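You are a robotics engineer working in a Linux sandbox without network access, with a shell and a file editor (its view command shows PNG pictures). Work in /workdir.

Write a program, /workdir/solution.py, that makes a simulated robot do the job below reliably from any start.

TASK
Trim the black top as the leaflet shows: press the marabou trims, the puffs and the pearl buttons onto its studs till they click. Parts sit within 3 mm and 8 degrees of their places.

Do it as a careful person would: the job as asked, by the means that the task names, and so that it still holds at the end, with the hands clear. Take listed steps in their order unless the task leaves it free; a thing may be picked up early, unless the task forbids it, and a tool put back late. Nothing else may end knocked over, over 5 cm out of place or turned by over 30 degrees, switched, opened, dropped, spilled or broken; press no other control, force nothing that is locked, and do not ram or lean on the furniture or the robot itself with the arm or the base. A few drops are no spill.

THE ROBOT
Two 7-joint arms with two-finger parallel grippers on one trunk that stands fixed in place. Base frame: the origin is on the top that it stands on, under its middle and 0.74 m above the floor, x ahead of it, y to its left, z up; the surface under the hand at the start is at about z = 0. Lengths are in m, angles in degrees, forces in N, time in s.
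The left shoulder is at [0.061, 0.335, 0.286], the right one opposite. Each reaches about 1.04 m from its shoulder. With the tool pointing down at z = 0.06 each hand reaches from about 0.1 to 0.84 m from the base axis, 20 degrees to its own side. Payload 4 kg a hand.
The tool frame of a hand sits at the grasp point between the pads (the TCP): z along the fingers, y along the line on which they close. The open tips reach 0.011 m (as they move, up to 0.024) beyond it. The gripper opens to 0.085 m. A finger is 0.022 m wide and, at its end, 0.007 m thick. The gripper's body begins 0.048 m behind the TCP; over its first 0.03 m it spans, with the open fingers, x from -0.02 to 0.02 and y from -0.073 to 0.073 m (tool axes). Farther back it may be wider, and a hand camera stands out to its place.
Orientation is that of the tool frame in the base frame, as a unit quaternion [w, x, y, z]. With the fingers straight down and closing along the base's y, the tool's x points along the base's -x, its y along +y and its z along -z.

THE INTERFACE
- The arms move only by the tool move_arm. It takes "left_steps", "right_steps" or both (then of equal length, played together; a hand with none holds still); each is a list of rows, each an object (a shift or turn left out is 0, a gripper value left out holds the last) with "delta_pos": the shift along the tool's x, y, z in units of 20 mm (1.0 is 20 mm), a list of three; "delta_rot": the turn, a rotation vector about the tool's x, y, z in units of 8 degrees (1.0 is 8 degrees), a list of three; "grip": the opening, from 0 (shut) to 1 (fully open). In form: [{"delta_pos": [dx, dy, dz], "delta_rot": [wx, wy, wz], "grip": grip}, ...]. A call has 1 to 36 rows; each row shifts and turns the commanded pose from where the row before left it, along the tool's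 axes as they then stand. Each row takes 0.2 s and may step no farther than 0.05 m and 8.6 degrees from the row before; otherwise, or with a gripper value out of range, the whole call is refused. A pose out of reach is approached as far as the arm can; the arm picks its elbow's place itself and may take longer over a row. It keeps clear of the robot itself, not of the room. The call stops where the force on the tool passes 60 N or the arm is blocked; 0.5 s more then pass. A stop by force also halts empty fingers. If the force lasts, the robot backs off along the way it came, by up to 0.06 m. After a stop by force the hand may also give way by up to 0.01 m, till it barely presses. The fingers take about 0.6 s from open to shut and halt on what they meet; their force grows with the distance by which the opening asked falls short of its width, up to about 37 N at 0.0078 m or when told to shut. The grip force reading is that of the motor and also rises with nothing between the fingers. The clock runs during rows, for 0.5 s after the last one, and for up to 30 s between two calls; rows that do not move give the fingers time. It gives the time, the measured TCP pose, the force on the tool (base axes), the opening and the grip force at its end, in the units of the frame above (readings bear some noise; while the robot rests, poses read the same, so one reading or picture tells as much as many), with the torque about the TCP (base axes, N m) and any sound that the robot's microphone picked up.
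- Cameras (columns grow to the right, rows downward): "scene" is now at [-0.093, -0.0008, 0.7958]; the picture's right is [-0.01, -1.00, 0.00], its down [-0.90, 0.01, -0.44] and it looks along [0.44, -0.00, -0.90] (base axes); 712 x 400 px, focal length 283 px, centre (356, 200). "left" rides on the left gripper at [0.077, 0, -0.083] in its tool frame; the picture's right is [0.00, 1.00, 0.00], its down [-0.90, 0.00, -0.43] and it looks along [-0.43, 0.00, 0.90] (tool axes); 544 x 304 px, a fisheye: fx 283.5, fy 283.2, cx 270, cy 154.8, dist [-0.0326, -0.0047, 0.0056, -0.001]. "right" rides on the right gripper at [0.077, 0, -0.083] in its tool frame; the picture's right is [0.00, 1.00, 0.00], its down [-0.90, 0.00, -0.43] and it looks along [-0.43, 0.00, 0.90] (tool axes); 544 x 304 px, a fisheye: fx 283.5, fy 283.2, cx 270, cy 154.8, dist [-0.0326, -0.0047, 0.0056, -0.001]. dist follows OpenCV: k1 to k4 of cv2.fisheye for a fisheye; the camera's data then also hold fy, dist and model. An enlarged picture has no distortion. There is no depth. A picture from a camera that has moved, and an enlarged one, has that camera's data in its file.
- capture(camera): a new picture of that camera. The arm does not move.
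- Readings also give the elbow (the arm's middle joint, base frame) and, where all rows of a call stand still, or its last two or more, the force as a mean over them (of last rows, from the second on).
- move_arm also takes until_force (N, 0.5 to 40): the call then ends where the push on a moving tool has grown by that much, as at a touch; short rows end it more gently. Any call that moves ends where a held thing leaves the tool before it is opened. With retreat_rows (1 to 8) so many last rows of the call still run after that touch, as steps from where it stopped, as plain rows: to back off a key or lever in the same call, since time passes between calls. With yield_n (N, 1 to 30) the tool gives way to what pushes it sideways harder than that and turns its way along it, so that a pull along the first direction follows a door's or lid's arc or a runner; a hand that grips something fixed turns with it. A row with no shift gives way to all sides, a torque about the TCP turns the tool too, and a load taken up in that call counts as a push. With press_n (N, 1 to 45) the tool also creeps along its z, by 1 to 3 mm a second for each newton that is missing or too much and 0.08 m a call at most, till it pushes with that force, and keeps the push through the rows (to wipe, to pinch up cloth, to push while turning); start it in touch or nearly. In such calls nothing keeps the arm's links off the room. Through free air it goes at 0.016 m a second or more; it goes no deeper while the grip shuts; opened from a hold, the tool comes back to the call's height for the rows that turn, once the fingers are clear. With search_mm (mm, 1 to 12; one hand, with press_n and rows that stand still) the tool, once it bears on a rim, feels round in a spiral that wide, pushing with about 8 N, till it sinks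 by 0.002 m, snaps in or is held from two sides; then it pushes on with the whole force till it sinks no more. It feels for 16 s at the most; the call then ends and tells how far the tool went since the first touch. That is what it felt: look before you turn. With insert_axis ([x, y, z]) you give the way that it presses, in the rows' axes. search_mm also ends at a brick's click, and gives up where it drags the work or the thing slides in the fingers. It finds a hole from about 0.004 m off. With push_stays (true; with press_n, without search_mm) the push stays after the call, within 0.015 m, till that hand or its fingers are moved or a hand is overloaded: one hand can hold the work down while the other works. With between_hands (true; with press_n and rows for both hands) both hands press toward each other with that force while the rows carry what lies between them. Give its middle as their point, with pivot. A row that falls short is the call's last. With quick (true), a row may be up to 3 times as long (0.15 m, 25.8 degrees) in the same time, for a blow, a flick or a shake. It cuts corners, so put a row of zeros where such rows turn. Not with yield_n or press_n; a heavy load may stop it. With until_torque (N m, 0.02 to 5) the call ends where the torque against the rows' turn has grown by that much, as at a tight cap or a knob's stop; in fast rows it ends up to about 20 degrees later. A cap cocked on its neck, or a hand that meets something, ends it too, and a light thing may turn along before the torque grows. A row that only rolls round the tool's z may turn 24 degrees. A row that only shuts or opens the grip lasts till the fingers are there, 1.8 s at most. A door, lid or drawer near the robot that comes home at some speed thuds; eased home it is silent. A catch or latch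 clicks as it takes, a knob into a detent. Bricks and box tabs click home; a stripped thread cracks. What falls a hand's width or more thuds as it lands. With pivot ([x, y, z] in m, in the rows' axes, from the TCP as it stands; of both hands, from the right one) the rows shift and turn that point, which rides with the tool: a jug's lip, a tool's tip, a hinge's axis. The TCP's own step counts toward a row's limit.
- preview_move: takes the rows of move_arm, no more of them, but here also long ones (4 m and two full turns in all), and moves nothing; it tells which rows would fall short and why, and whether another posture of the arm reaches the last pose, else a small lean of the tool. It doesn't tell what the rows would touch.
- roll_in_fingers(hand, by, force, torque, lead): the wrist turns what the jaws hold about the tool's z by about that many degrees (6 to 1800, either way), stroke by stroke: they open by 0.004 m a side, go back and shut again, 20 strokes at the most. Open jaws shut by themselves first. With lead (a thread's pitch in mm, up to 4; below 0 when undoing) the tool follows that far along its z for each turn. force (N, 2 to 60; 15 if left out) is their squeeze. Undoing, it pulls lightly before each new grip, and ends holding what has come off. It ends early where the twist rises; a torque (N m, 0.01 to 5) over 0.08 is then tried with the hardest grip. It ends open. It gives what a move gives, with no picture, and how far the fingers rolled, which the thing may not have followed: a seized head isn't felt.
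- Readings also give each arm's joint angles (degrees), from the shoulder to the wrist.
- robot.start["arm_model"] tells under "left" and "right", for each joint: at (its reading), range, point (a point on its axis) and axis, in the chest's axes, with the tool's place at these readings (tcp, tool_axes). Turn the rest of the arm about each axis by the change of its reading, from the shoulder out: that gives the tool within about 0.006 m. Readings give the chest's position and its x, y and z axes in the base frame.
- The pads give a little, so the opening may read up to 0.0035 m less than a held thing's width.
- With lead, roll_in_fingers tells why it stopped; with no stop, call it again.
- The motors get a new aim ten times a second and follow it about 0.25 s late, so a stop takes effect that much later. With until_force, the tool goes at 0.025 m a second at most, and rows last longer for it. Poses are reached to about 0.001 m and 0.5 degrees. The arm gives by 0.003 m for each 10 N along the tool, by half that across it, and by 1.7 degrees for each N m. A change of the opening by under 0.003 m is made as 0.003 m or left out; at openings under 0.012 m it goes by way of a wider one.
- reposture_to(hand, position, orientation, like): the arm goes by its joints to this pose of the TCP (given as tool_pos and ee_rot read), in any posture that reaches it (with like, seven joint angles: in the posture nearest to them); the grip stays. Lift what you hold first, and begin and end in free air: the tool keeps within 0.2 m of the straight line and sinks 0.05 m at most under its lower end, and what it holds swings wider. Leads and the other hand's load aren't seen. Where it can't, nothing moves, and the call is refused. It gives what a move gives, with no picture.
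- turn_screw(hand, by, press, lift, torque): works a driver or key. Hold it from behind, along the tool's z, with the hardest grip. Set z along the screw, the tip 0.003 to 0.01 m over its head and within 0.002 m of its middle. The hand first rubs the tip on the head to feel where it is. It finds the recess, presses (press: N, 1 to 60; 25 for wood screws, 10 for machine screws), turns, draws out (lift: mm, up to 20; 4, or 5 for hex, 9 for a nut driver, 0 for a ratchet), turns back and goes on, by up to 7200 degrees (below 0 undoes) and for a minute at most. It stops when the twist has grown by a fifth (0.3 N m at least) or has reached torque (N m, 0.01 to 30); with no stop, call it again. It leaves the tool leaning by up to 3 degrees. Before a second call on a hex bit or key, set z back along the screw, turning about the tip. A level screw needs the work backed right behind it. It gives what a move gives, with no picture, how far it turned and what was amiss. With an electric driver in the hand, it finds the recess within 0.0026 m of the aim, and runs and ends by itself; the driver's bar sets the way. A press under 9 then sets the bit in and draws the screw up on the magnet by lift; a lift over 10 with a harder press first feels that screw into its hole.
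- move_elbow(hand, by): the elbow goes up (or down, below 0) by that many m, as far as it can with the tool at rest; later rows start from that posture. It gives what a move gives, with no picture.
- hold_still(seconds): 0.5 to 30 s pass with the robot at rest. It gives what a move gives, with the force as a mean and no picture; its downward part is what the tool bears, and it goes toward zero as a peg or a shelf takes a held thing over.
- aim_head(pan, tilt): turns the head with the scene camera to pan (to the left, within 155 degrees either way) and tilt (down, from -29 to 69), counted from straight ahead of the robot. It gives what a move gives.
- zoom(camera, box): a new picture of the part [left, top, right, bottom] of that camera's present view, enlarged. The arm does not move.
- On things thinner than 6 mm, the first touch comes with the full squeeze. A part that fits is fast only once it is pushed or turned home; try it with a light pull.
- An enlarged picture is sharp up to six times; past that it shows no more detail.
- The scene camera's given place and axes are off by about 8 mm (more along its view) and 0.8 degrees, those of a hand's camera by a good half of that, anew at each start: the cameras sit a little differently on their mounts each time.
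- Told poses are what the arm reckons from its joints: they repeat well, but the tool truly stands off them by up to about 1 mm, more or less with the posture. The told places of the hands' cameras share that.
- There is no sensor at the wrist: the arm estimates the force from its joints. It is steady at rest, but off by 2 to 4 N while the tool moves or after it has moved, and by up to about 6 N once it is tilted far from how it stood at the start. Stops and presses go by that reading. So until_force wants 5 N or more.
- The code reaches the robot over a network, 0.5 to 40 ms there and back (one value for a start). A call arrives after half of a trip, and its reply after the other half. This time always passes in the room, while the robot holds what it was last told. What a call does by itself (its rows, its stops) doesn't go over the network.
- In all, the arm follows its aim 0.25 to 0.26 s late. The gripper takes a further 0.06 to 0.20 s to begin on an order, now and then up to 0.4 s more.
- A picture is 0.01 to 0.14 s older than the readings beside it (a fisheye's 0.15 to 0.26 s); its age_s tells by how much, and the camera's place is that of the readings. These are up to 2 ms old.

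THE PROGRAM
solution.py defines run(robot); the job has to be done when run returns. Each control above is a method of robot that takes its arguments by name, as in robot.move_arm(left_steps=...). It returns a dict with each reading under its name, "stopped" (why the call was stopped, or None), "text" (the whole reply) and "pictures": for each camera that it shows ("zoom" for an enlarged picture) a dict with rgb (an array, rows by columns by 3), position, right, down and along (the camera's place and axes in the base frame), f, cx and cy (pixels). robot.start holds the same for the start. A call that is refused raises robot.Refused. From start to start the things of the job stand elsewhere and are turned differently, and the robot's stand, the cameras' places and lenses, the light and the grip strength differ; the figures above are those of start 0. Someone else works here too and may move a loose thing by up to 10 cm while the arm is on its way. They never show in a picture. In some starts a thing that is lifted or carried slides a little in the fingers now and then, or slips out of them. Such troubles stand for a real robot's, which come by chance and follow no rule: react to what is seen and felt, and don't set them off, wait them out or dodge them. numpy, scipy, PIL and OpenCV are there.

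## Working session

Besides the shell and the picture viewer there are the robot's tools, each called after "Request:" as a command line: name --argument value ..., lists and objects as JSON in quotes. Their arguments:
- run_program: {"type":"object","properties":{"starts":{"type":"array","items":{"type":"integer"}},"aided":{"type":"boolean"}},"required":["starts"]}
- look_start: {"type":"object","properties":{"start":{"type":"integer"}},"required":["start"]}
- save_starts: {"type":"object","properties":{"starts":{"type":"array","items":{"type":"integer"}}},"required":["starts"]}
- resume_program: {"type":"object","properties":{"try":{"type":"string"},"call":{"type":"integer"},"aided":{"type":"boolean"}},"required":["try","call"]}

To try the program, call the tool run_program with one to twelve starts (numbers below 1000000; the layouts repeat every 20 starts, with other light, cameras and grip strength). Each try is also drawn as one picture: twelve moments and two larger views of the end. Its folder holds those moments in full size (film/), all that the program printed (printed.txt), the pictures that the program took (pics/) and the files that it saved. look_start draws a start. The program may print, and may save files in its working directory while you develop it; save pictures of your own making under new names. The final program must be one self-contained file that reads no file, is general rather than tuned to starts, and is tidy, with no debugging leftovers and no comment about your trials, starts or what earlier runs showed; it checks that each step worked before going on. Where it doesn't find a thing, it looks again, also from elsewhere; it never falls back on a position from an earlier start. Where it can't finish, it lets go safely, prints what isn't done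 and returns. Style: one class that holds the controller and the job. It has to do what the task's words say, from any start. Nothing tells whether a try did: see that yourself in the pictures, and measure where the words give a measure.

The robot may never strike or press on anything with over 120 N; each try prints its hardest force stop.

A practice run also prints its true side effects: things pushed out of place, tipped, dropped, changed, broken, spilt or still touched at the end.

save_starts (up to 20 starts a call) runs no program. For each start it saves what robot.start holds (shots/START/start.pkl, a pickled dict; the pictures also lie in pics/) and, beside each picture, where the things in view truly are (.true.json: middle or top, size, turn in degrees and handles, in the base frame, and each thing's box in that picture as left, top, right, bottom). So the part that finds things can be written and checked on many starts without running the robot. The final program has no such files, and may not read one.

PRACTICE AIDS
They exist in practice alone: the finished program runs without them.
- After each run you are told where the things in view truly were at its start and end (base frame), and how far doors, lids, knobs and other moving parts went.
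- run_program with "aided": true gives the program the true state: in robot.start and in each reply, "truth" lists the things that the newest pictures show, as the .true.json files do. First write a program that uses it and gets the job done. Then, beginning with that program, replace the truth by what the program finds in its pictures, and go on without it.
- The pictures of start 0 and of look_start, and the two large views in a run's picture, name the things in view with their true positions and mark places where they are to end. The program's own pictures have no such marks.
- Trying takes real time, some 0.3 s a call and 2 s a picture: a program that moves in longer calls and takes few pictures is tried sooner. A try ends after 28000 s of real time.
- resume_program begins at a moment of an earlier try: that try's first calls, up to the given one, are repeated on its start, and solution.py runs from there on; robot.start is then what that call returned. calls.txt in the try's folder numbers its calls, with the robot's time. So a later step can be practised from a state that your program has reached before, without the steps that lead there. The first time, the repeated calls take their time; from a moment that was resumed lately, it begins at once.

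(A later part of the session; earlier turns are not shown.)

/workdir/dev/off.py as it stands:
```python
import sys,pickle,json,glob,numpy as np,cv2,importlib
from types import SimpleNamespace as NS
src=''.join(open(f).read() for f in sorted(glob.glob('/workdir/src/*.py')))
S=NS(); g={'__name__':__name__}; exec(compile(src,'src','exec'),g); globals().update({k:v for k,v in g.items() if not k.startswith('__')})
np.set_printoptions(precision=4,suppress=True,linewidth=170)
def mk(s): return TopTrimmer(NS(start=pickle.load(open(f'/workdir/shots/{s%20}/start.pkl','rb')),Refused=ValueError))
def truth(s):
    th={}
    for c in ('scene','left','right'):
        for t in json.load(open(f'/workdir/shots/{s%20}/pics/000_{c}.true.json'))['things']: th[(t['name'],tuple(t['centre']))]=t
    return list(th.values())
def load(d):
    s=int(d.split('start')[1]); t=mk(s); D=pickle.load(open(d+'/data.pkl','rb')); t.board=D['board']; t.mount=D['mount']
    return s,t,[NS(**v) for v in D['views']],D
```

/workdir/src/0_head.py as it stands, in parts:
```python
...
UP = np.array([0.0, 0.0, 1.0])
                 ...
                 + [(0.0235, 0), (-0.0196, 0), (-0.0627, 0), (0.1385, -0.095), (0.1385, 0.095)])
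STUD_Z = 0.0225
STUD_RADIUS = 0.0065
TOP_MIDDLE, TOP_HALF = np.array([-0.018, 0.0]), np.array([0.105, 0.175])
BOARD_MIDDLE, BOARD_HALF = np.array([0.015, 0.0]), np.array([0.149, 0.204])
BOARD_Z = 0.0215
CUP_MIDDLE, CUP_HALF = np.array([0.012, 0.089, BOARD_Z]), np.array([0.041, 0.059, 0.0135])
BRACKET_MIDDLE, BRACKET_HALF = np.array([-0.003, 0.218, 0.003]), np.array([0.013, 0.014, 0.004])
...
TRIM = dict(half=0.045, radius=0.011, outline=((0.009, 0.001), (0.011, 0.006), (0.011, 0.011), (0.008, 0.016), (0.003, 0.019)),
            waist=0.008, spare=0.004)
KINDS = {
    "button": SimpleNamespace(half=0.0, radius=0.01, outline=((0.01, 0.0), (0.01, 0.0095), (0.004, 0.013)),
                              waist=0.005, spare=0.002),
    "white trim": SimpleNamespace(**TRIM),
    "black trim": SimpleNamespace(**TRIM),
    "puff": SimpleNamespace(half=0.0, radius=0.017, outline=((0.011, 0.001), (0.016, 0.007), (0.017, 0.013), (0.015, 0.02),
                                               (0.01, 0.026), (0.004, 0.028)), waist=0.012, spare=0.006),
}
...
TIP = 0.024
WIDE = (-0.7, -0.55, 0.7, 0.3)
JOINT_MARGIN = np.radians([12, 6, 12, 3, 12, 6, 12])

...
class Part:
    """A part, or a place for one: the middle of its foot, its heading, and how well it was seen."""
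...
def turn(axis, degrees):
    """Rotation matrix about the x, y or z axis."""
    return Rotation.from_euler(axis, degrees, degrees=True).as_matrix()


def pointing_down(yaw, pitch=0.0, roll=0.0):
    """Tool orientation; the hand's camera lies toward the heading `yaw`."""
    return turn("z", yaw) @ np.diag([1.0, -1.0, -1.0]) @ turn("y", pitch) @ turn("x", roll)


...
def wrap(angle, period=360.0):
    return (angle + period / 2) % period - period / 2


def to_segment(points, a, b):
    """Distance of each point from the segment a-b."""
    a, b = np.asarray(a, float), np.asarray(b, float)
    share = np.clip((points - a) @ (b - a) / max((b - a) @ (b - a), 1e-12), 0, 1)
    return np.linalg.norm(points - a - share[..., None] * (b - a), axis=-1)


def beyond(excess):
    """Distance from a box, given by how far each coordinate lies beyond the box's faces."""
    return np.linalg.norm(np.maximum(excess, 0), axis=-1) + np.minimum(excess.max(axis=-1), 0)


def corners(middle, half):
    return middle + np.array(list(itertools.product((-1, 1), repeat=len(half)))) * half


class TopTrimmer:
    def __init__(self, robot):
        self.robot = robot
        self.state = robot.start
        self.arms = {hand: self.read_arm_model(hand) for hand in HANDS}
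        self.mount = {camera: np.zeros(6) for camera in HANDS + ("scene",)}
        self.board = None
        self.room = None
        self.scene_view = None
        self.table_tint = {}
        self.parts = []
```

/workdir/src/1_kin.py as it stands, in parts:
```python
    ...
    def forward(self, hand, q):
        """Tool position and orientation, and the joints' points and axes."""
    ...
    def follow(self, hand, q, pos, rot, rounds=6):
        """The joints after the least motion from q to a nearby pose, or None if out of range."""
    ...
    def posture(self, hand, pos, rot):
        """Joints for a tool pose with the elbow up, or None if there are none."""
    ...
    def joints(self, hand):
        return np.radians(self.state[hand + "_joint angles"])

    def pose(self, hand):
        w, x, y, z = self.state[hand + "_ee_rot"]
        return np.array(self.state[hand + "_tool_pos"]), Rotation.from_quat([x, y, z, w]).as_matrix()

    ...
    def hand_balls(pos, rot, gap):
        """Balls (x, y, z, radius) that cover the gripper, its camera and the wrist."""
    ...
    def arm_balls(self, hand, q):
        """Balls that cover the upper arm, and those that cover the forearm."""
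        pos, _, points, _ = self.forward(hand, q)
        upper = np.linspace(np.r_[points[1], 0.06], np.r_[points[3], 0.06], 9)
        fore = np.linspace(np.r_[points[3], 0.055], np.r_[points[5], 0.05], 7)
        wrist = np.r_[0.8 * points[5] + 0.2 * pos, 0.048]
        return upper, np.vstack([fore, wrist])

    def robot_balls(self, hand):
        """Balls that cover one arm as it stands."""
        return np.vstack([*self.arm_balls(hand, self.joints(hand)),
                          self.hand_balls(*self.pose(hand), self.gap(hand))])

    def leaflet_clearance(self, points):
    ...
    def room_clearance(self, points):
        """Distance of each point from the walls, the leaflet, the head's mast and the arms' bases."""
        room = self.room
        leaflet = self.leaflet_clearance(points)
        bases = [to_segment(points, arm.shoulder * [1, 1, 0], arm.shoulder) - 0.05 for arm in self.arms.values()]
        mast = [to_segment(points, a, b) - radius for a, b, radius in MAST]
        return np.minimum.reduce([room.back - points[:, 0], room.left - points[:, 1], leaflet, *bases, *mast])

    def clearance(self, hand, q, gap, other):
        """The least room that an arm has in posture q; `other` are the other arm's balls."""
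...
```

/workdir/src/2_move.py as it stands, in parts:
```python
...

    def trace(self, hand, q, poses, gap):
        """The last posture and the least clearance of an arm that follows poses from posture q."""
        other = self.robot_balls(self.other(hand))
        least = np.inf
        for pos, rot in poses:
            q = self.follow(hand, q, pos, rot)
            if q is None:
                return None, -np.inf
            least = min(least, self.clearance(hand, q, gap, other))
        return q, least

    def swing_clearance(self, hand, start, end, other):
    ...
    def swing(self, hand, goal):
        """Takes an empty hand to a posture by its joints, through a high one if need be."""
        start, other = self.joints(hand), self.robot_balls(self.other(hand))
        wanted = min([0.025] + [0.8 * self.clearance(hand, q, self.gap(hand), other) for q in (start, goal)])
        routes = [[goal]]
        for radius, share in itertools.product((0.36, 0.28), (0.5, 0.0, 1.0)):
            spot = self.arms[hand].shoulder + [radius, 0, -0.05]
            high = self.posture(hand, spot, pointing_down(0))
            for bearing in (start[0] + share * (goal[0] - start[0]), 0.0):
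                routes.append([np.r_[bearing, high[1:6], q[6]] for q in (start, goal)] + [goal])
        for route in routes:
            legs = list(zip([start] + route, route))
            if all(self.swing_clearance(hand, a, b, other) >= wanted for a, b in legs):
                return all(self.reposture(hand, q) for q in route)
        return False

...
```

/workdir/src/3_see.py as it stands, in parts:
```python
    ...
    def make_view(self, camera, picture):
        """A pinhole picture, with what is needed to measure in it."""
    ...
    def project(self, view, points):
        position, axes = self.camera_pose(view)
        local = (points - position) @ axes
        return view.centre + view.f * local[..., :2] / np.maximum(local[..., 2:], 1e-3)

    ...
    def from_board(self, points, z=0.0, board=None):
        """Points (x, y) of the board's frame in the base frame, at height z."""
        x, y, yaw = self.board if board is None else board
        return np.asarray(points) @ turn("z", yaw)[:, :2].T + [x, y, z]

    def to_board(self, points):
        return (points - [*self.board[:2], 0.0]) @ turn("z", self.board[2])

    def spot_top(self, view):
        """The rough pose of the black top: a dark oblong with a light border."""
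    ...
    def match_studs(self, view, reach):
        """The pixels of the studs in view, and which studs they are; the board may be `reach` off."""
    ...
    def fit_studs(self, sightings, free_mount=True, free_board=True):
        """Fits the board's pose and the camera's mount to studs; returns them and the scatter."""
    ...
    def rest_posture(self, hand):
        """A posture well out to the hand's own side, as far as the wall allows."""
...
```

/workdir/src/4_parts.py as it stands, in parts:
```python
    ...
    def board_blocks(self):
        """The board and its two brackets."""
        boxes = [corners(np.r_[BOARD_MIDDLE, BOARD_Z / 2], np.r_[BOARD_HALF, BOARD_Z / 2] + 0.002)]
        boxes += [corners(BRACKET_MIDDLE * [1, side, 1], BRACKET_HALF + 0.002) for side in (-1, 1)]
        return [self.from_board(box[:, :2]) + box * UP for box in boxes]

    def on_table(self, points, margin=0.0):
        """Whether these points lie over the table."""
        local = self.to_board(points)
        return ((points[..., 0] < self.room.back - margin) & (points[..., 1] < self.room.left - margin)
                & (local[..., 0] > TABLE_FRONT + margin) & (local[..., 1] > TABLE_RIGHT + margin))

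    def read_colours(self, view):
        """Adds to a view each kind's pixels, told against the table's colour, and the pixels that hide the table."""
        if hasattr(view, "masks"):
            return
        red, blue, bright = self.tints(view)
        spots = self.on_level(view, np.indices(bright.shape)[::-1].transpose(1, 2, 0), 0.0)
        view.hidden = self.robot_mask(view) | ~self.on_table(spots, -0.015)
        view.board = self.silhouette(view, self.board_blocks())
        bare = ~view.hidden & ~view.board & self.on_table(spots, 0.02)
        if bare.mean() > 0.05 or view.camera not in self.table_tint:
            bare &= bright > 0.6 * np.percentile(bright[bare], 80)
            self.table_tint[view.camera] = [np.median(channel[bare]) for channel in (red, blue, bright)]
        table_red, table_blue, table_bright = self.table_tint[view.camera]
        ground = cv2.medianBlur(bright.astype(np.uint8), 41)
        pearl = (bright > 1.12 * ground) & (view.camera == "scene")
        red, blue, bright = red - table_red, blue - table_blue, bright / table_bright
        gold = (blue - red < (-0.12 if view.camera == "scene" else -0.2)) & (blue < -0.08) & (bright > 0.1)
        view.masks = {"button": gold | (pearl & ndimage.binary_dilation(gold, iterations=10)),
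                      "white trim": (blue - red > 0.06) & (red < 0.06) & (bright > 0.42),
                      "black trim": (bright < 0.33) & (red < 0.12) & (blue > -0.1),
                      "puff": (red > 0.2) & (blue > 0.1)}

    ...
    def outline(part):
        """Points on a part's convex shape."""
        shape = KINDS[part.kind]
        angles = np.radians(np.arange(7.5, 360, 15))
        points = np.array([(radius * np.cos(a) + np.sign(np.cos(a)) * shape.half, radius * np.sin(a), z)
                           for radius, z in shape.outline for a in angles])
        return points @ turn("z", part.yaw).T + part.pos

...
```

```bash
cd /workdir && python3 - <<'E'
def sub(f,a,b):
    s=open(f).read(); assert a in s,(f,a); open(f,'w').write(s.replace(a,b))
sub('src/4_parts.py','~self.on_table(spots, -0.015)','~self.on_table(spots, 0.003)')
sub('src/4_parts.py','np.r_[BOARD_HALF, BOARD_Z / 2] + 0.002)]','np.r_[BOARD_HALF + 0.004, BOARD_Z / 2])]')
sub('src/0_head.py','STUD_Z = 0.0225\n','''PLACES = {"button": [(0.0235, 0), (-0.0196, 0), (-0.0627, 0)],
          "white trim": [(0.0735, -0.117), (0.0735, 0), (0.0735, 0.117)],
          "black trim": [(-0.1097, 0.117), (-0.1097, 0), (-0.1097, -0.117)],
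          "puff": [(0.1385, -0.095), (0.1385, 0.095)]}
SEAT_Z = 0.0237  # the foot of a part that sits on its stud before it clicks
STUD_Z = 0.0225
''')
sub('src/0_head.py','JOINT_MARGIN =','''CLOSE = (-0.53, -0.55, 0.53, 0.53)
HOVER = 0.075
JOINT_MARGIN =''')
sub('src/0_head.py','        self.parts = []\n','        self.parts = []\n        self.placed = []\n        self.working = None\n')
sub('src/1_kin.py','''    def robot_balls(self, hand):
        """Balls that cover one arm as it stands."""
        return np.vstack([*self.arm_balls(hand, self.joints(hand)),
                          self.hand_balls(*self.pose(hand), self.gap(hand))])
''','''    def robot_balls(self, hand, q):
        """Balls that cover one arm in posture q."""
        return np.vstack([*self.arm_balls(hand, q), self.hand_balls(*self.forward(hand, q)[:2], self.gap(hand))])
''')
sub('src/2_move.py','''    def trace(self, hand, q, poses, gap):
        """The last posture and the least clearance of an arm that follows poses from posture q."""
        other = self.robot_balls(self.other(hand))
        least = np.inf
        for pos, rot in poses:
            q = self.follow(hand, q, pos, rot)
            if q is None:
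                return None, -np.inf
            least = min(least, self.clearance(hand, q, gap, other))
        return q, least
''','''    def trace(self, hand, q, poses, gap, keep):
        """The posture of an arm that has followed poses from posture q; None if it can't with `keep` to spare."""
        for pos, rot in poses:
            q = self.follow(hand, q, pos, rot)
            if q is None or self.clearance(hand, q, gap, self.resting[self.other(hand)]) < keep:
                return None
        return q
''')
sub('src/2_move.py','start, other = self.joints(hand), self.robot_balls(self.other(hand))','start, other = self.joints(hand), self.robot_balls(self.other(hand), self.joints(self.other(hand)))')
sub('src/0_head.py','        self.working = None\n','        self.working = None\n        self.resting = {}\n')
E
cat > src/5_plan.py <<'E'

    # ------------------------------------------------------------------ planning

    @staticmethod
    def make_grasp(kind, pitch=0.0, roll=0.0, along=0.0, play=0.016):
        """A tool pose in a part's frame, with the camera toward its x and the finger tips just above its foot."""
        shape = KINDS[kind]
        rot = pointing_down(0, pitch, roll)
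        gap = 2 * shape.radius + play
        spare = 0.001 if roll or abs(pitch) > 25 else shape.spare - 0.4 * (shape.spare - 0.002) * abs(pitch) / 10
        tips = corners(UP * TIP, [0.011, gap / 2 + 0.007, 0]) @ rot.T
        pad = rot @ [-0.005 * np.clip(pitch / 25, -1, 1), 0, TIP - 0.004]
        return SimpleNamespace(kind=kind, pos=np.array([along - pad[0], -pad[1], max(spare, 0.002 * (not roll)) - tips[:, 2].min()]),
                               rot=rot, gap=gap)

    def grasps(self, kind, lean, free):
        """The grasps that lean by just this much; `free` ones may be off centre or rolled, too."""
        trim = free and KINDS[kind].half > 0
        for roll, along, play, pitch in itertools.product(
                (0, 14, -14) if trim else (0,), (0, 0.03, -0.03) if trim else (0,), (0.016, 0.008),
                (lean, -lean) if lean else (0,)):
            yield self.make_grasp(kind, pitch, roll, along, play)

    @staticmethod
    def tool_at(grasp, stop):
        """The tool's pose that holds a part at a stop (x, y, z, heading)."""
        facing = turn("z", stop[3])
        return stop[:3] + facing @ grasp.pos, facing @ grasp.rot

    def part_clearance(self, points, part):
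        """Distance of each point from a part."""
        shape = KINDS[part.kind]
        reach = turn("z", part.yaw)[:, 0] * shape.half
        middle = part.pos + UP * shape.waist
        return to_segment(points, middle - reach, middle + reach) - shape.radius

    def ground_clearance(self, balls, target):
        """The least distance of these balls from the table, the board and the parts but the target."""
        local = self.to_board(balls[:, :3])
        folded = np.column_stack([local[:, 0], np.abs(local[:, 1]), local[:, 2]])
        gaps = [local[:, 2] + 0.004,
                beyond(np.column_stack([np.abs(local[:, :2] - BOARD_MIDDLE) - BOARD_HALF, local[:, 2] - BOARD_Z + 0.002])),
                beyond(np.abs(folded - BRACKET_MIDDLE) - BRACKET_HALF),
                (np.linalg.norm((folded - CUP_MIDDLE) / CUP_HALF, axis=1) - 1) * 0.03 + 0.006]
        gaps += [self.part_clearance(balls[:, :3], part) for part in self.parts + self.placed if part is not target]
        return (np.minimum.reduce(gaps) - balls[:, 3]).min()

    def fingers_fit(self, grasp, part, yaw, gap):
        return self.ground_clearance(self.hand_balls(*self.tool_at(grasp, np.r_[part.pos, yaw]), gap), part) > 0.002

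    def stances(self, hand, grasp, part, gap, keep):
        """The ways in which a hand can be at a part or a place with this grasp: heading and postures."""
        found = []
        for yaw in part.yaw + np.arange(0, 360, 180 if KINDS[part.kind].half else 15):
            pos, rot = self.tool_at(grasp, np.r_[part.pos, yaw])
            q = self.posture(hand, pos, rot) if self.fingers_fit(grasp, part, yaw, gap) else None
            back = [(pos - share * HOVER * rot[:, 2], rot) for share in (0, 0.5, 1)]
            hover = None if q is None else self.trace(hand, q, back, gap, keep)
            if hover is not None:
                room = min(self.room_clearance(ball[:3]) - ball[3] for ball in self.hand_balls(pos, rot, gap)[-3:])
                found.append(SimpleNamespace(yaw=yaw, q=q, hover=hover, cost=abs(q[6]) / 3 + 20 * max(0.06 - room, 0)))
        return found

    def staging(self, target):
        """Where a part is held to be looked at before it goes down on its place."""
        height = target.pos[2] * 0 + (0.06 if target.kind == "puff" else 0.05)
        aside = turn("z", self.board[2]) @ [-0.03, 0, 0] * (target.pos[2] > 0)
        return np.r_[(target.pos + aside)[:2], height]

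    def way(self, grasp, stops):
        """The tool's poses along straight legs between stops, without the first."""
        poses = []
        for a, b in zip(stops, stops[1:]):
            count = int(np.ceil(max(np.linalg.norm((b - a)[:3]) / 0.025, abs((b - a)[3]) / 7, 1)))
            poses += [self.tool_at(grasp, stop) for stop in np.linspace(a, b, count + 1)[1:]]
        return poses

    def route(self, hand, q, grasp, start, target, yaw, keep):
        """The stops by which a held part gets from a start to above its target, or None."""
        first, last = np.r_[start[:2], self.staging(target)[2]], self.staging(target)
        detours = [self.from_board(spot, last[2]) for spot in itertools.product(
            (-0.2, -0.08, 0.05), (-0.42, -0.28, -0.14, 0, 0.14, 0.28, 0.42))]
        detours.sort(key=lambda spot: np.linalg.norm(spot - first) + np.linalg.norm(spot - last))
        short = wrap(yaw - start[3])
        swivels = [swivel for swivel in (short, short - 360 * np.sign(short)) if abs(swivel) < 300]
        for middle, swivel, (before, after) in itertools.product(
                [(first + last) / 2] + detours[:12], swivels, ((0.5, 0.5), (0, 0), (1, 1), (0, 1))):
            stops = [start] + [np.r_[spot, start[3] + share * swivel] for spot, share in (
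                (first, 0), (middle, before), (middle, after), (last, 1))]
            onward = [np.r_[target.pos[:2], last[2], stops[-1][3]], np.r_[target.pos, stops[-1][3]]]
            if self.trace(hand, q, self.way(grasp, stops + onward), 2 * KINDS[target.kind].radius, keep) is not None:
                return stops
        return None

    def transfer(self, hand, grasp, part, target, keep):
        """A plan to take a part to a target with this hand and grasp, or None."""
        picks = self.stances(hand, grasp, part, grasp.gap, keep)
        puts = picks and self.stances(hand, grasp, target, 2 * KINDS[part.kind].radius + RELEASE, keep)
        pairs = sorted(itertools.product(picks, puts),
                       key=lambda pair: pair[0].cost + pair[1].cost + abs(wrap(pair[0].yaw - pair[1].yaw)) / 120)
        for pick, put in pairs[:4]:
            if self.route(hand, pick.q, grasp, np.r_[part.pos, pick.yaw], target, put.yaw, keep):
                return SimpleNamespace(hand=hand, grasp=grasp, part=part, target=target, pick=pick, put=put, keep=keep)
        return None

    def hands_for(self, part):
        return sorted(HANDS, key=lambda hand: np.linalg.norm(self.arms[hand].shoulder - part.pos))

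    def direct_plan(self, parts, place, leans, keep):
        for lean, part in itertools.product(leans, parts):
            for hand, grasp in itertools.product(self.hands_for(part), self.grasps(part.kind, lean, free=False)):
                plan = self.transfer(hand, grasp, part, place, keep)
                if plan:
                    return plan
        return None

    def free_spots(self, part):
        """Bare spots of the table with room all round, the nearest to this part first."""
        spots = self.from_board(list(itertools.product(np.arange(-0.24, 0.15, 0.03), np.arange(-0.51, 0.52, 0.03))))
        room = [self.room_clearance(spots) - 0.05, beyond(np.abs(self.to_board(spots)[:, :2] - BOARD_MIDDLE) - BOARD_HALF)]
        room += [self.part_clearance(spots, other) for other in self.parts if other is not part]
        spots = spots[(np.minimum.reduce(room) > KINDS[part.kind].half + 0.04) & self.on_table(spots, 0.09)]
        reach = np.array([np.linalg.norm((spots - arm.shoulder)[:, :2], axis=1) for arm in self.arms.values()])
        spots = spots[(reach.min(axis=0) > 0.28) & (reach.min(axis=0) < 0.65)]
        order = np.linalg.norm(spots - part.pos, axis=1) + 0.3 * self.out_of_sight(spots)
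        return spots[np.argsort(order)]

    def fetch_plan(self, parts, place, leans, keep):
        """A plan to put a part that is hard to get at on a spot from which it can go to its place."""
        for lean, part in itertools.product((0, 10, 17, 25, 35, 45), parts):
            for hand, grasp in itertools.product(self.hands_for(part), self.grasps(part.kind, lean, free=True)):
                if not self.stances(hand, grasp, part, grasp.gap, keep):
                    continue
                for spot, swivel in itertools.product(self.free_spots(part)[:24:4], (0, 45, -45, 90)):
                    target = Part(part.kind, spot, part.yaw + swivel)
                    plan = self.transfer(hand, grasp, part, target, keep)
                    if plan and self.direct_plan([target], place, leans, keep):
                        return plan
        return None

    def make_plan(self, parts, place):
        """The most upright way to bring one of these parts to a place, by way of a free spot if need be."""
        gap = 2 * KINDS[place.kind].radius + RELEASE
        for keep in (0.02, 0.008):
            leans = [lean for lean in (0, 10, 17, 25) if any(
                self.stances(hand, grasp, place, gap, keep)
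                for hand in HANDS for grasp in self.grasps(place.kind, lean, free=False))]
            upright = [lean for lean in leans if lean <= max(leans[0], 10)]
            plan = leans and (self.direct_plan(parts, place, upright, keep) or self.direct_plan(parts, place, leans[:3], keep)
                              or self.fetch_plan(parts, place, leans, keep))
            if plan:
                return plan
        return None
E
python3 - <<'E'
def sub(f,a,b):
    s=open(f).read(); assert a in s,(f,a); open(f,'w').write(s.replace(a,b))
sub('/workdir/src/0_head.py','HOVER = 0.075\n','HOVER = 0.075\nRELEASE = 0.008\n')
E
cat > dev/t6.py <<'E'
# offline planning check on true layouts
from off import *
import time,sys
from multiprocessing import Pool
def setup(s,seed=0):
    t=mk(s); T=truth(s); L=[x for x in T if 'leaf' in x['name']][0]
    bx=min((.266,.316,.366),key=lambda b:abs(L['centre'][0]-.275-b)); by=round(L['centre'][1]/.05+1e-9)*.05
    t.scene_view=t.make_view('scene',t.robot.start['pictures']['scene']); b=t.spot_top(t.scene_view); by=round(b[1]/.05)*.05
    t.board=np.array([bx,by,0.]); t.room=NS(leaflet=np.r_[L['centre'][:2],L['yaw']+90],back=bx+.378,left=by+.644)
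    t.out_of_sight=lambda p:np.zeros(len(p))
    for x in T:
        if x is L or 'top' in x['name'].split()[-1]: continue
        k='button' if 'button' in x['name'] else 'puff' if 'puff' in x['name'] else 'white trim' if x['centre'][1]>by else 'black trim'
        t.parts.append(Part(k,np.r_[x['centre'][:2],0],x['yaw'] if 'trim' in k else 0.))
    t.resting={h:t.robot_balls(h,t.rest_posture(h)) for h in HANDS}
    if seed:
        r=np.random.default_rng(seed*100+s)
        for p in t.parts:
            for _ in range(50):
                a=r.uniform(0,6.3); q=Part(p.kind,p.pos+r.uniform(.04,.1)*np.array([np.cos(a),np.sin(a),0]),p.yaw+r.uniform(-30,30)*('trim' in p.kind))
                o=t.outline(q); o[:,2]=.006
                if t.on_table(o,.01).all() and t.room_clearance(o).min()>.02 and t.ground_clearance(np.c_[o+UP*.01,np.zeros(len(o))],p)>.012: p.pos,p.yaw=q.pos,q.yaw; break
    return t
def one(a):
    s,seed=a; t=setup(s,seed); out=f'{s} n={len(t.parts)} b={t.board[:2]} '; worst=0
    for kind,pl in PLACES.items():
        for xy in pl:
            place=Part(kind,t.from_board(xy,SEAT_Z),90. if 'trim' in kind else 0.)
            for tries in range(3):
                c=[p for p in t.parts if p.kind==kind]
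                if not c: out+=' ?'; break
                t0=time.time(); P=t.make_plan(c,place); worst=max(worst,time.time()-t0)
                if not P: out+=f' FAIL({kind},{[(p.pos[:2].round(3).tolist(),round(p.yaw)) for p in c]})'; break
                e=Rotation.from_matrix(pointing_down(0).T@P.grasp.rot).as_euler('YXZ',degrees=True).round().astype(int)
                out+=f' {kind[0:2]}{P.hand[0].upper()}{e[0] or ""}'+(f'r{e[1]}' if e[1] else '')+('!' if P.keep<.01 else '')
                t.parts.remove(P.part)
                if P.target is place: t.placed.append(place); break
                t.parts.append(P.target); out+='>'
    return out+f' {worst:.1f}s'
if __name__=='__main__':
    seed=int(sys.argv[1]) if len(sys.argv)>1 else 0
    with Pool(8) as p:
        for o in p.imap(one,[(s,seed) for s in range(20)]): print(o,flush=True)
E
nproc; cd dev; export OMP_NUM_THREADS=1 OPENBLAS_NUM_THREADS=1; time timeout 550 python3 t6.py
```

```text
2multiprocessing.pool.RemoteTraceback: 
"""
Traceback (most recent call last):
  File "/workdir/dev/t6.py", line 32, in one
    t0=time.time(); P=t.make_plan(c,place); worst=max(worst,time.time()-t0)
                      ~~~~~~~~~~~^^^^^^^^^
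  File "src", line 876, in make_plan
  File "src", line 877, in <genexpr>
  File "src", line 791, in stances
  File "src", line 791, in <genexpr>
  File "src", line 236, in room_clearance
IndexError: too many indices for array: array is 1-dimensional, but 2 were indexed
"""

The above exception was the direct cause of the following exception:

Traceback (most recent call last):
  File "/workdir/dev/t6.py", line 43, in <module>
    for o in p.imap(one,[(s,seed) for s in range(20)]): print(o,flush=True)
             ~~~~~~^^^^^^^^^^^^^^^^^^^^^^^^^^^^^^^^^^^
IndexError: too many indices for array: array is 1-dimensional, but 2 were indexed

real	0m1.598s
user	0m1.587s
sys	0m0.336s
```

```bash
cd /workdir && python3 - <<'E'
def sub(f,a,b):
    s=open(f).read(); assert a in s,(f,a); open(f,'w').write(s.replace(a,b))
sub('src/5_plan.py','''                room = min(self.room_clearance(ball[:3]) - ball[3] for ball in self.hand_balls(pos, rot, gap)[-3:])
''','''                room = self.clearance(hand, q, gap, self.resting[self.other(hand)])
''')
sub('src/5_plan.py','max(0.06 - room, 0)','max(0.05 - room, 0)')
E
cd dev; sed -i 's/Pool(8)/Pool(2)/' t6.py; export OMP_NUM_THREADS=1 OPENBLAS_NUM_THREADS=1; time timeout 550 python3 t6.py
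```

```text
0 n=11 b=[ 0.316 -0.1  ]  buR buR buR-17 whL whR whR-17 blR blR blL10 puL puL 1.7s
1 n=11 b=[0.366 0.2  ]  buR buR buR whL whL17 FAIL(white trim,[([0.655, 0.481], 0)]) blR blR blL puL puL 1.3s
2 n=11 b=[0.316 0.05 ]  buR buL buR-10 whL whL whL17 blR blR blR puL puL 0.6s
real	9m10.013s
user	0m0.413s
sys	0m0.084s
```

```bash
cd /workdir && python3 - <<'E'
s=open('src/5_plan.py').read()
a=s.index('    def stances(')
s=s[:a]+'''    def staging(self, target):
        """Where a part is held at carrying height before it goes down: before its place, or over its spot."""
        aside = turn("z", self.board[2]) @ [-0.03, 0, 0] * (target in self.places)
        return np.r_[(target.pos + aside)[:2], KINDS[target.kind].carry]

    def stances(self, hand, grasp, part, gap, keep):
        """The ways in which a hand can be at a part or a place with this grasp: headings and postures."""
        found = []
        for yaw in part.yaw + np.arange(0, 360, 180 if KINDS[part.kind].half else 15):
            pos, rot = self.tool_at(grasp, np.r_[part.pos, yaw])
            q = self.posture(hand, pos, rot) if self.fingers_fit(grasp, part, yaw, gap) else None
            if q is None:
                continue
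            room = self.clearance(hand, q, gap, self.resting[self.other(hand)])
            above = [self.tool_at(grasp, np.r_[self.staging(part), yaw])]
            back = [(pos - share * HOVER * rot[:, 2], rot) for share in (0.5, 1)]
            hover = self.trace(hand, q, back, gap, keep) if room >= keep else None
            if hover is not None and self.trace(hand, q, above, gap, keep) is not None:
                wound = -np.degrees(q[0] + q[6])
                found.append(SimpleNamespace(yaw=wound + wrap(yaw - wound), q=q, hover=hover,
                                             cost=abs(q[6]) / 3 + 20 * max(0.05 - room, 0)))
        return found

    def way(self, grasp, stops):
        """The tool's poses along straight legs between stops, without the first."""
        for a, b in zip(stops, stops[1:]):
            count = int(np.ceil(max(np.linalg.norm((b - a)[:3]) / 0.025, abs((b - a)[3]) / 7)))
            yield from (self.tool_at(grasp, stop) for stop in np.linspace(a, b, count + 1)[1:])

    def route(self, hand, q, grasp, start, end, keep):
        """The stops by which a held part gets from one stop up and over to another, or None."""
        first, last = np.r_[start[:2], end[2]], end[:3]
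        detours = [self.from_board(spot, last[2]) for spot in itertools.product(
            (-0.2, -0.08, 0.05), (-0.42, -0.28, -0.14, 0, 0.14, 0.28, 0.42))]
        detours.sort(key=lambda spot: np.linalg.norm(spot - first) + np.linalg.norm(spot - last))
        for middle, shares in itertools.product([(first + last) / 2] + detours[:8], ((0.5, 0.5), (0, 1))):
            stops = [start] + [np.r_[spot, start[3] + share * (end[3] - start[3])]
                               for spot, share in zip((first, middle, middle, last), (0, *shares, 1))]
            if self.trace(hand, q, self.way(grasp, stops), 2 * KINDS[grasp.kind].radius, keep) is not None:
                return stops
        return None

    def transfer(self, hand, grasp, part, targets, keep):
        """A plan to take a part to one of these targets with this hand and grasp, or None."""
        picks = self.stances(hand, grasp, part, grasp.gap, keep)
        for target in targets if picks else ():
            puts = self.stances(hand, grasp, target, 2 * KINDS[part.kind].radius + RELEASE, keep)
            pairs = sorted(itertools.product(picks, puts),
                           key=lambda pair: pair[0].cost + pair[1].cost + abs(pair[0].yaw - pair[1].yaw) / 120)
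            for pick, put in pairs[:2]:
                if self.route(hand, pick.q, grasp, np.r_[part.pos, pick.yaw], np.r_[self.staging(target), put.yaw], keep):
                    return SimpleNamespace(hand=hand, grasp=grasp, part=part, target=target, pick=pick, put=put, keep=keep)
        return None

    def best_transfer(self, parts, targets, leans, free, keep):
        """The most upright transfer of one of these parts, by the nearer hand if it can."""
        for lean, rank, part in itertools.product(leans, (0, 1), parts):
            hand = sorted(HANDS, key=lambda hand: np.linalg.norm(self.arms[hand].shoulder - part.pos))[rank]
            for grasp in self.grasps(part.kind, lean, free):
                plan = self.transfer(hand, grasp, part, targets, keep)
                if plan:
                    return plan
        return None

    def free_spots(self, part):
        """Bare spots of the table with room all round and well in reach, the nearest to this part first."""
        spots = self.from_board(list(itertools.product(np.arange(-0.24, 0.15, 0.03), np.arange(-0.51, 0.52, 0.03))))
        room = [self.room_clearance(spots) - 0.05, beyond(np.abs(self.to_board(spots)[:, :2] - BOARD_MIDDLE) - BOARD_HALF)]
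        room += [self.part_clearance(spots, other) for other in self.parts if other is not part]
        reach = np.min([np.linalg.norm((spots - arm.shoulder)[:, :2], axis=1) for arm in self.arms.values()], axis=0)
        spots = spots[(np.minimum.reduce(room) > KINDS[part.kind].half + 0.04) & self.on_table(spots, 0.09)
                      & (reach > 0.28) & (reach < 0.65)]
        return spots[np.argsort(np.linalg.norm(spots - part.pos, axis=1) + 0.3 * self.out_of_sight(spots))]

    def fetch_plan(self, part, place, leans, keep):
        """A plan to put a part that is hard to get at on a spot from which it can go to its place."""
        targets = (Part(part.kind, spot, part.yaw + swivel) for spot in self.free_spots(part)[:30:3]
                   for swivel in ((0, 45, -45, 90) if KINDS[part.kind].half else (0,)))
        good = (target for target in targets if self.best_transfer([target], [place], leans, False, keep))
        targets = list(itertools.islice(good, 6))
        return self.best_transfer([part], targets, (0, 10, 17, 25, 35, 45), True, keep) if targets else None

    def make_plan(self, parts, place):
        """The most upright way to bring one of these parts to a place, by way of a free spot if need be."""
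        gap = 2 * KINDS[place.kind].radius + RELEASE
        for keep in (0.02, 0.008):
            leans = [lean for lean in (0, 10, 17, 25) if any(
                self.stances(hand, grasp, place, gap, keep)
                for hand in HANDS for grasp in self.grasps(place.kind, lean, False))][:3]
            plan = self.best_transfer(parts, [place], leans, False, keep)
            for part in parts:
                plan = plan or self.fetch_plan(part, place, leans, keep)
            if plan:
                return plan
        return None
'''
open('src/5_plan.py','w').write(s)
def sub(f,a,b):
    s=open(f).read(); assert a in s,(f,a); open(f,'w').write(s.replace(a,b))
f='src/0_head.py'
sub(f,'waist=0.008, spare=0.004)','waist=0.008, spare=0.004, carry=0.05)')
sub(f,'waist=0.005, spare=0.002)','waist=0.005, spare=0.002, carry=0.05)')
sub(f,'waist=0.012, spare=0.006)','waist=0.012, spare=0.006, carry=0.06)')
sub(f,'        self.placed = []\n','        self.places = []\n        self.placed = []\n')
sub('dev/t6.py',"            for tries in range(3):","            t.places.append(place)\n            for tries in range(3):")
E
cd dev; export OMP_NUM_THREADS=1 OPENBLAS_NUM_THREADS=1; time timeout 400 python3 t6.py
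```

```text
0 n=11 b=[ 0.316 -0.1  ]  buR buR buR-17> buR whL whR whR-17 blR blR blL10 puL puL 2.7s
1 n=11 b=[0.366 0.2  ]  buR buR buR whL whL17 FAIL(white trim,[([0.655, 0.481], 0)]) blR blR blL puL puL 1.6s
2 n=11 b=[0.316 0.05 ]  buR buL buR-10 whL whL whL17 blR blR blR puL puL 0.6s
3 n=11 b=[0.266 0.   ]  buR buR10 buR-17 whL whL whR-17 blR FAIL(black trim,[([0.167, -0.313], 48), ([0.549, -0.355], -59)]) blR-10 puL puR10 0.7s
4 n=11 b=[0.366 0.   ]  buL buL buL whL whL whL blR blR blR-17 puL puL 0.6s
5 n=11 b=[ 0.316 -0.1  ]  buR buR buR-10 whL whL whL blR blR blR-25 puL puR 0.9s
6 n=11 b=[0.366 0.   ]  buR buR buR whL whL whL blR blL blR> blR puL puR 2.1s
7 n=11 b=[0.266 0.   ]  buR buR buL whL whL whL-17 blR FAIL(black trim,[([0.19, -0.423], 125), ([0.194, -0.306], -143)]) blL-10 puL puL 0.5s
8 n=11 b=[ 0.366 -0.05 ]  buR buR buR whL whL whR blR blL blR-17 puL puL 0.5s
9 n=11 b=[0.366 0.   ]  buR buR buR whL whR whL-17r14> whL blR blR blR puL puL 0.5s
10 n=11 b=[0.366 0.   ]  buR buL buR10 whL whL whR blR blR blRr14> blR puL puR 0.5s
11 n=11 b=[0.366 0.   ]  buR buR buR whL whL whL10r14> whL blR blL FAIL(black trim,[([0.627, -0.249], 169)]) puR puR-10> puL 4.2s
12 n=11 b=[0.366 0.   ]  buR buR buR-10 whL whL whRr14> whL blR blR blL puL puL35!> puL 4.8s
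13 n=11 b=[0.316 0.05 ]  buR buR buR whL whL whRr14> whL blR blR blL-10r-14> blR puL puL 0.5s
14 n=11 b=[0.316 0.05 ]  buR buL buL-17 whL whL whL17 blR blR blR> blR puL puR-17> puL 3.2s
15 n=11 b=[0.366 0.   ]  buR buR buL-10 whL whL whL blR blR blR puL puR 0.6s
16 n=11 b=[0.316 0.   ]  buR buR-10 buL-10 whL whL whLr14> whL blR blR-10 blR> blR puL puL-10 0.7s
17 n=11 b=[0.316 0.   ]  buR buR buR whL whR whRr14> whL blR blR blL10 puL puR 0.5s
18 n=11 b=[0.316 0.1  ]  buR buR buR whL whL whL blR10 blL blR-10 puL puL10 0.5s
19 n=11 b=[0.366 0.   ]  buR buR buR whL whL whR-10r14> whL blR blR blL-10 puL puL 0.5s
real	0m45.660s
user	1m27.285s
sys	0m0.242s
```

```bash
cd /workdir; cd dev; cat > t4.py <<'E'
from off import *
ims=[]
for s in (3,7,0,14):
    t=mk(s)
    for c in ('left','right'):
        pass
for d,i in (('3',2),('7',2),('3',5),('7',5),('3',-2),('7',-1)):
    s,t,V,D=load('/workdir/runs/009_start'+d); v=V[i]
    if i<0: px,w=t.match_studs(V[-3],0.04); t.mount['scene']=t.fit_studs([(V[-3],px,w)],free_board=False)[0]
    im=v.rgb[...,::-1].copy()
    for z,c in ((0,(0,0,255)),(.1,(0,255,0)),(.286,(255,0,0))):
      for r in (.03,.06):
        P=np.array([(r*np.cos(a),r*np.sin(a),z) for a in np.arange(0,6.28,.26)])
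        for p in t.project(v,P): cv2.circle(im,tuple(np.clip(p,-999,999).round().astype(int).tolist()),1,c,-1)
    im=im[-300:] if i>0 else im[-300:,84:-84]
    ims.append(im)
cv2.imwrite('/workdir/v/a.png',np.vstack([np.hstack(ims[:3]),np.hstack(ims[3:])]))
E
python3 t4.py
```

```text
(no output)
```

View /workdir/v/a.png

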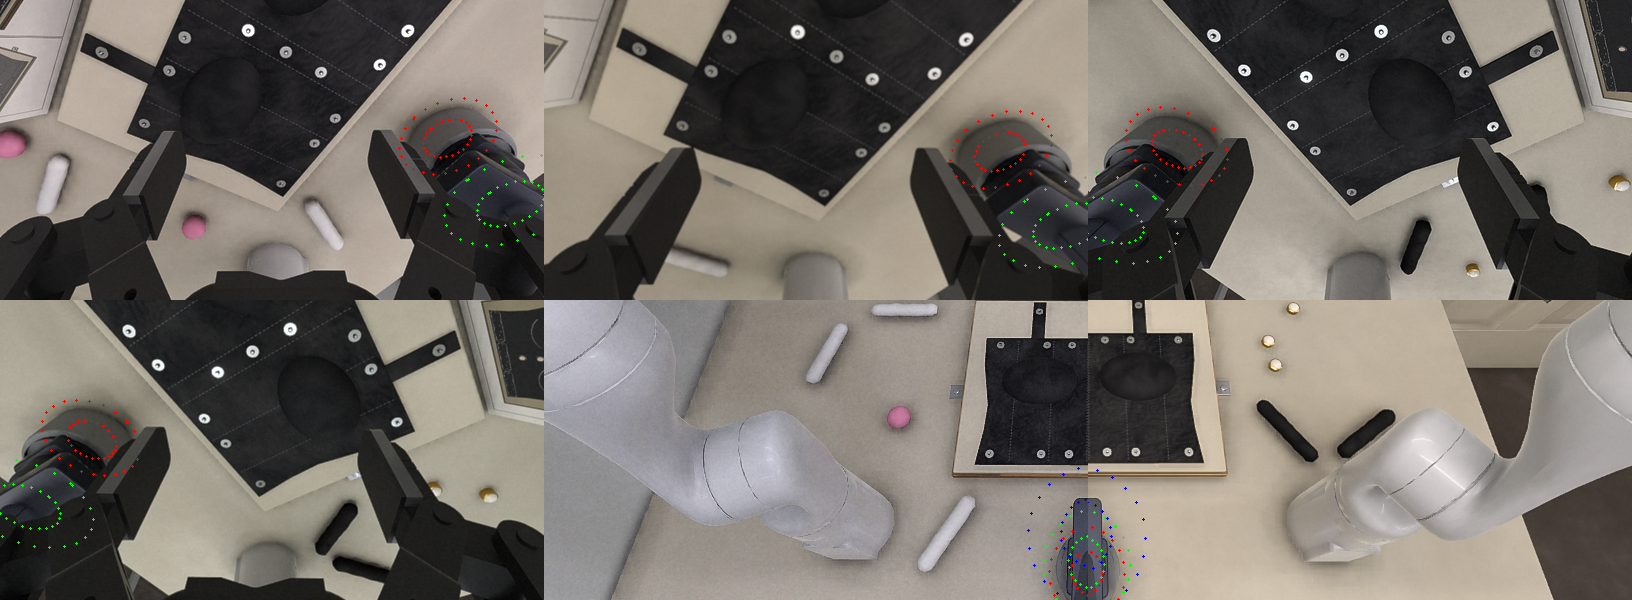

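Request:
look_start --start 3

```text
t: 0.0
left_tool_pos: [0.43, 0.1625, 0.2761]
left_ee_rot: [0.0, 0.0, 1.0, 0.0]
left_wrist_force: [0.0, 0.0, 0.0]
left_ft_torque: [0.0, 0.0, 0.0]
left_finger_gap: 0.0853
left_grip_force: 0.2
left_joint angles: [-3.5, 19.2, -37.5, 93.6, 12.1, 71.4, 143.6]
left_elbow: [0.1939, 0.3451, 0.6853]
right_tool_pos: [0.4037, -0.2195, 0.3471]
right_ee_rot: [0.0, -0.001, 1.0, 0.0]
right_wrist_force: [0.0, 0.0, 0.0]
right_ft_torque: [0.0, 0.0, 0.0]
right_finger_gap: 0.0853
right_grip_force: 0.0
right_joint angles: [-36.5, 19.1, -73.3, 90.3, 18.3, 84.3, 142.3]
right_elbow: [0.16, -0.4158, 0.686]
chest position: [-0.0, 0.0, 0.2859]
chest axes: [[1.0, 0.0004, 0.0], [-0.0004, 1.0, 0.0], [0.0, 0.0, 1.0]]
head pan, tilt: [-3.6, 65.9]
pictures: runs/010_start3/pics/000_scene.png, runs/010_start3/pics/000_right.png, runs/010_start3/pics/000_left.png
```

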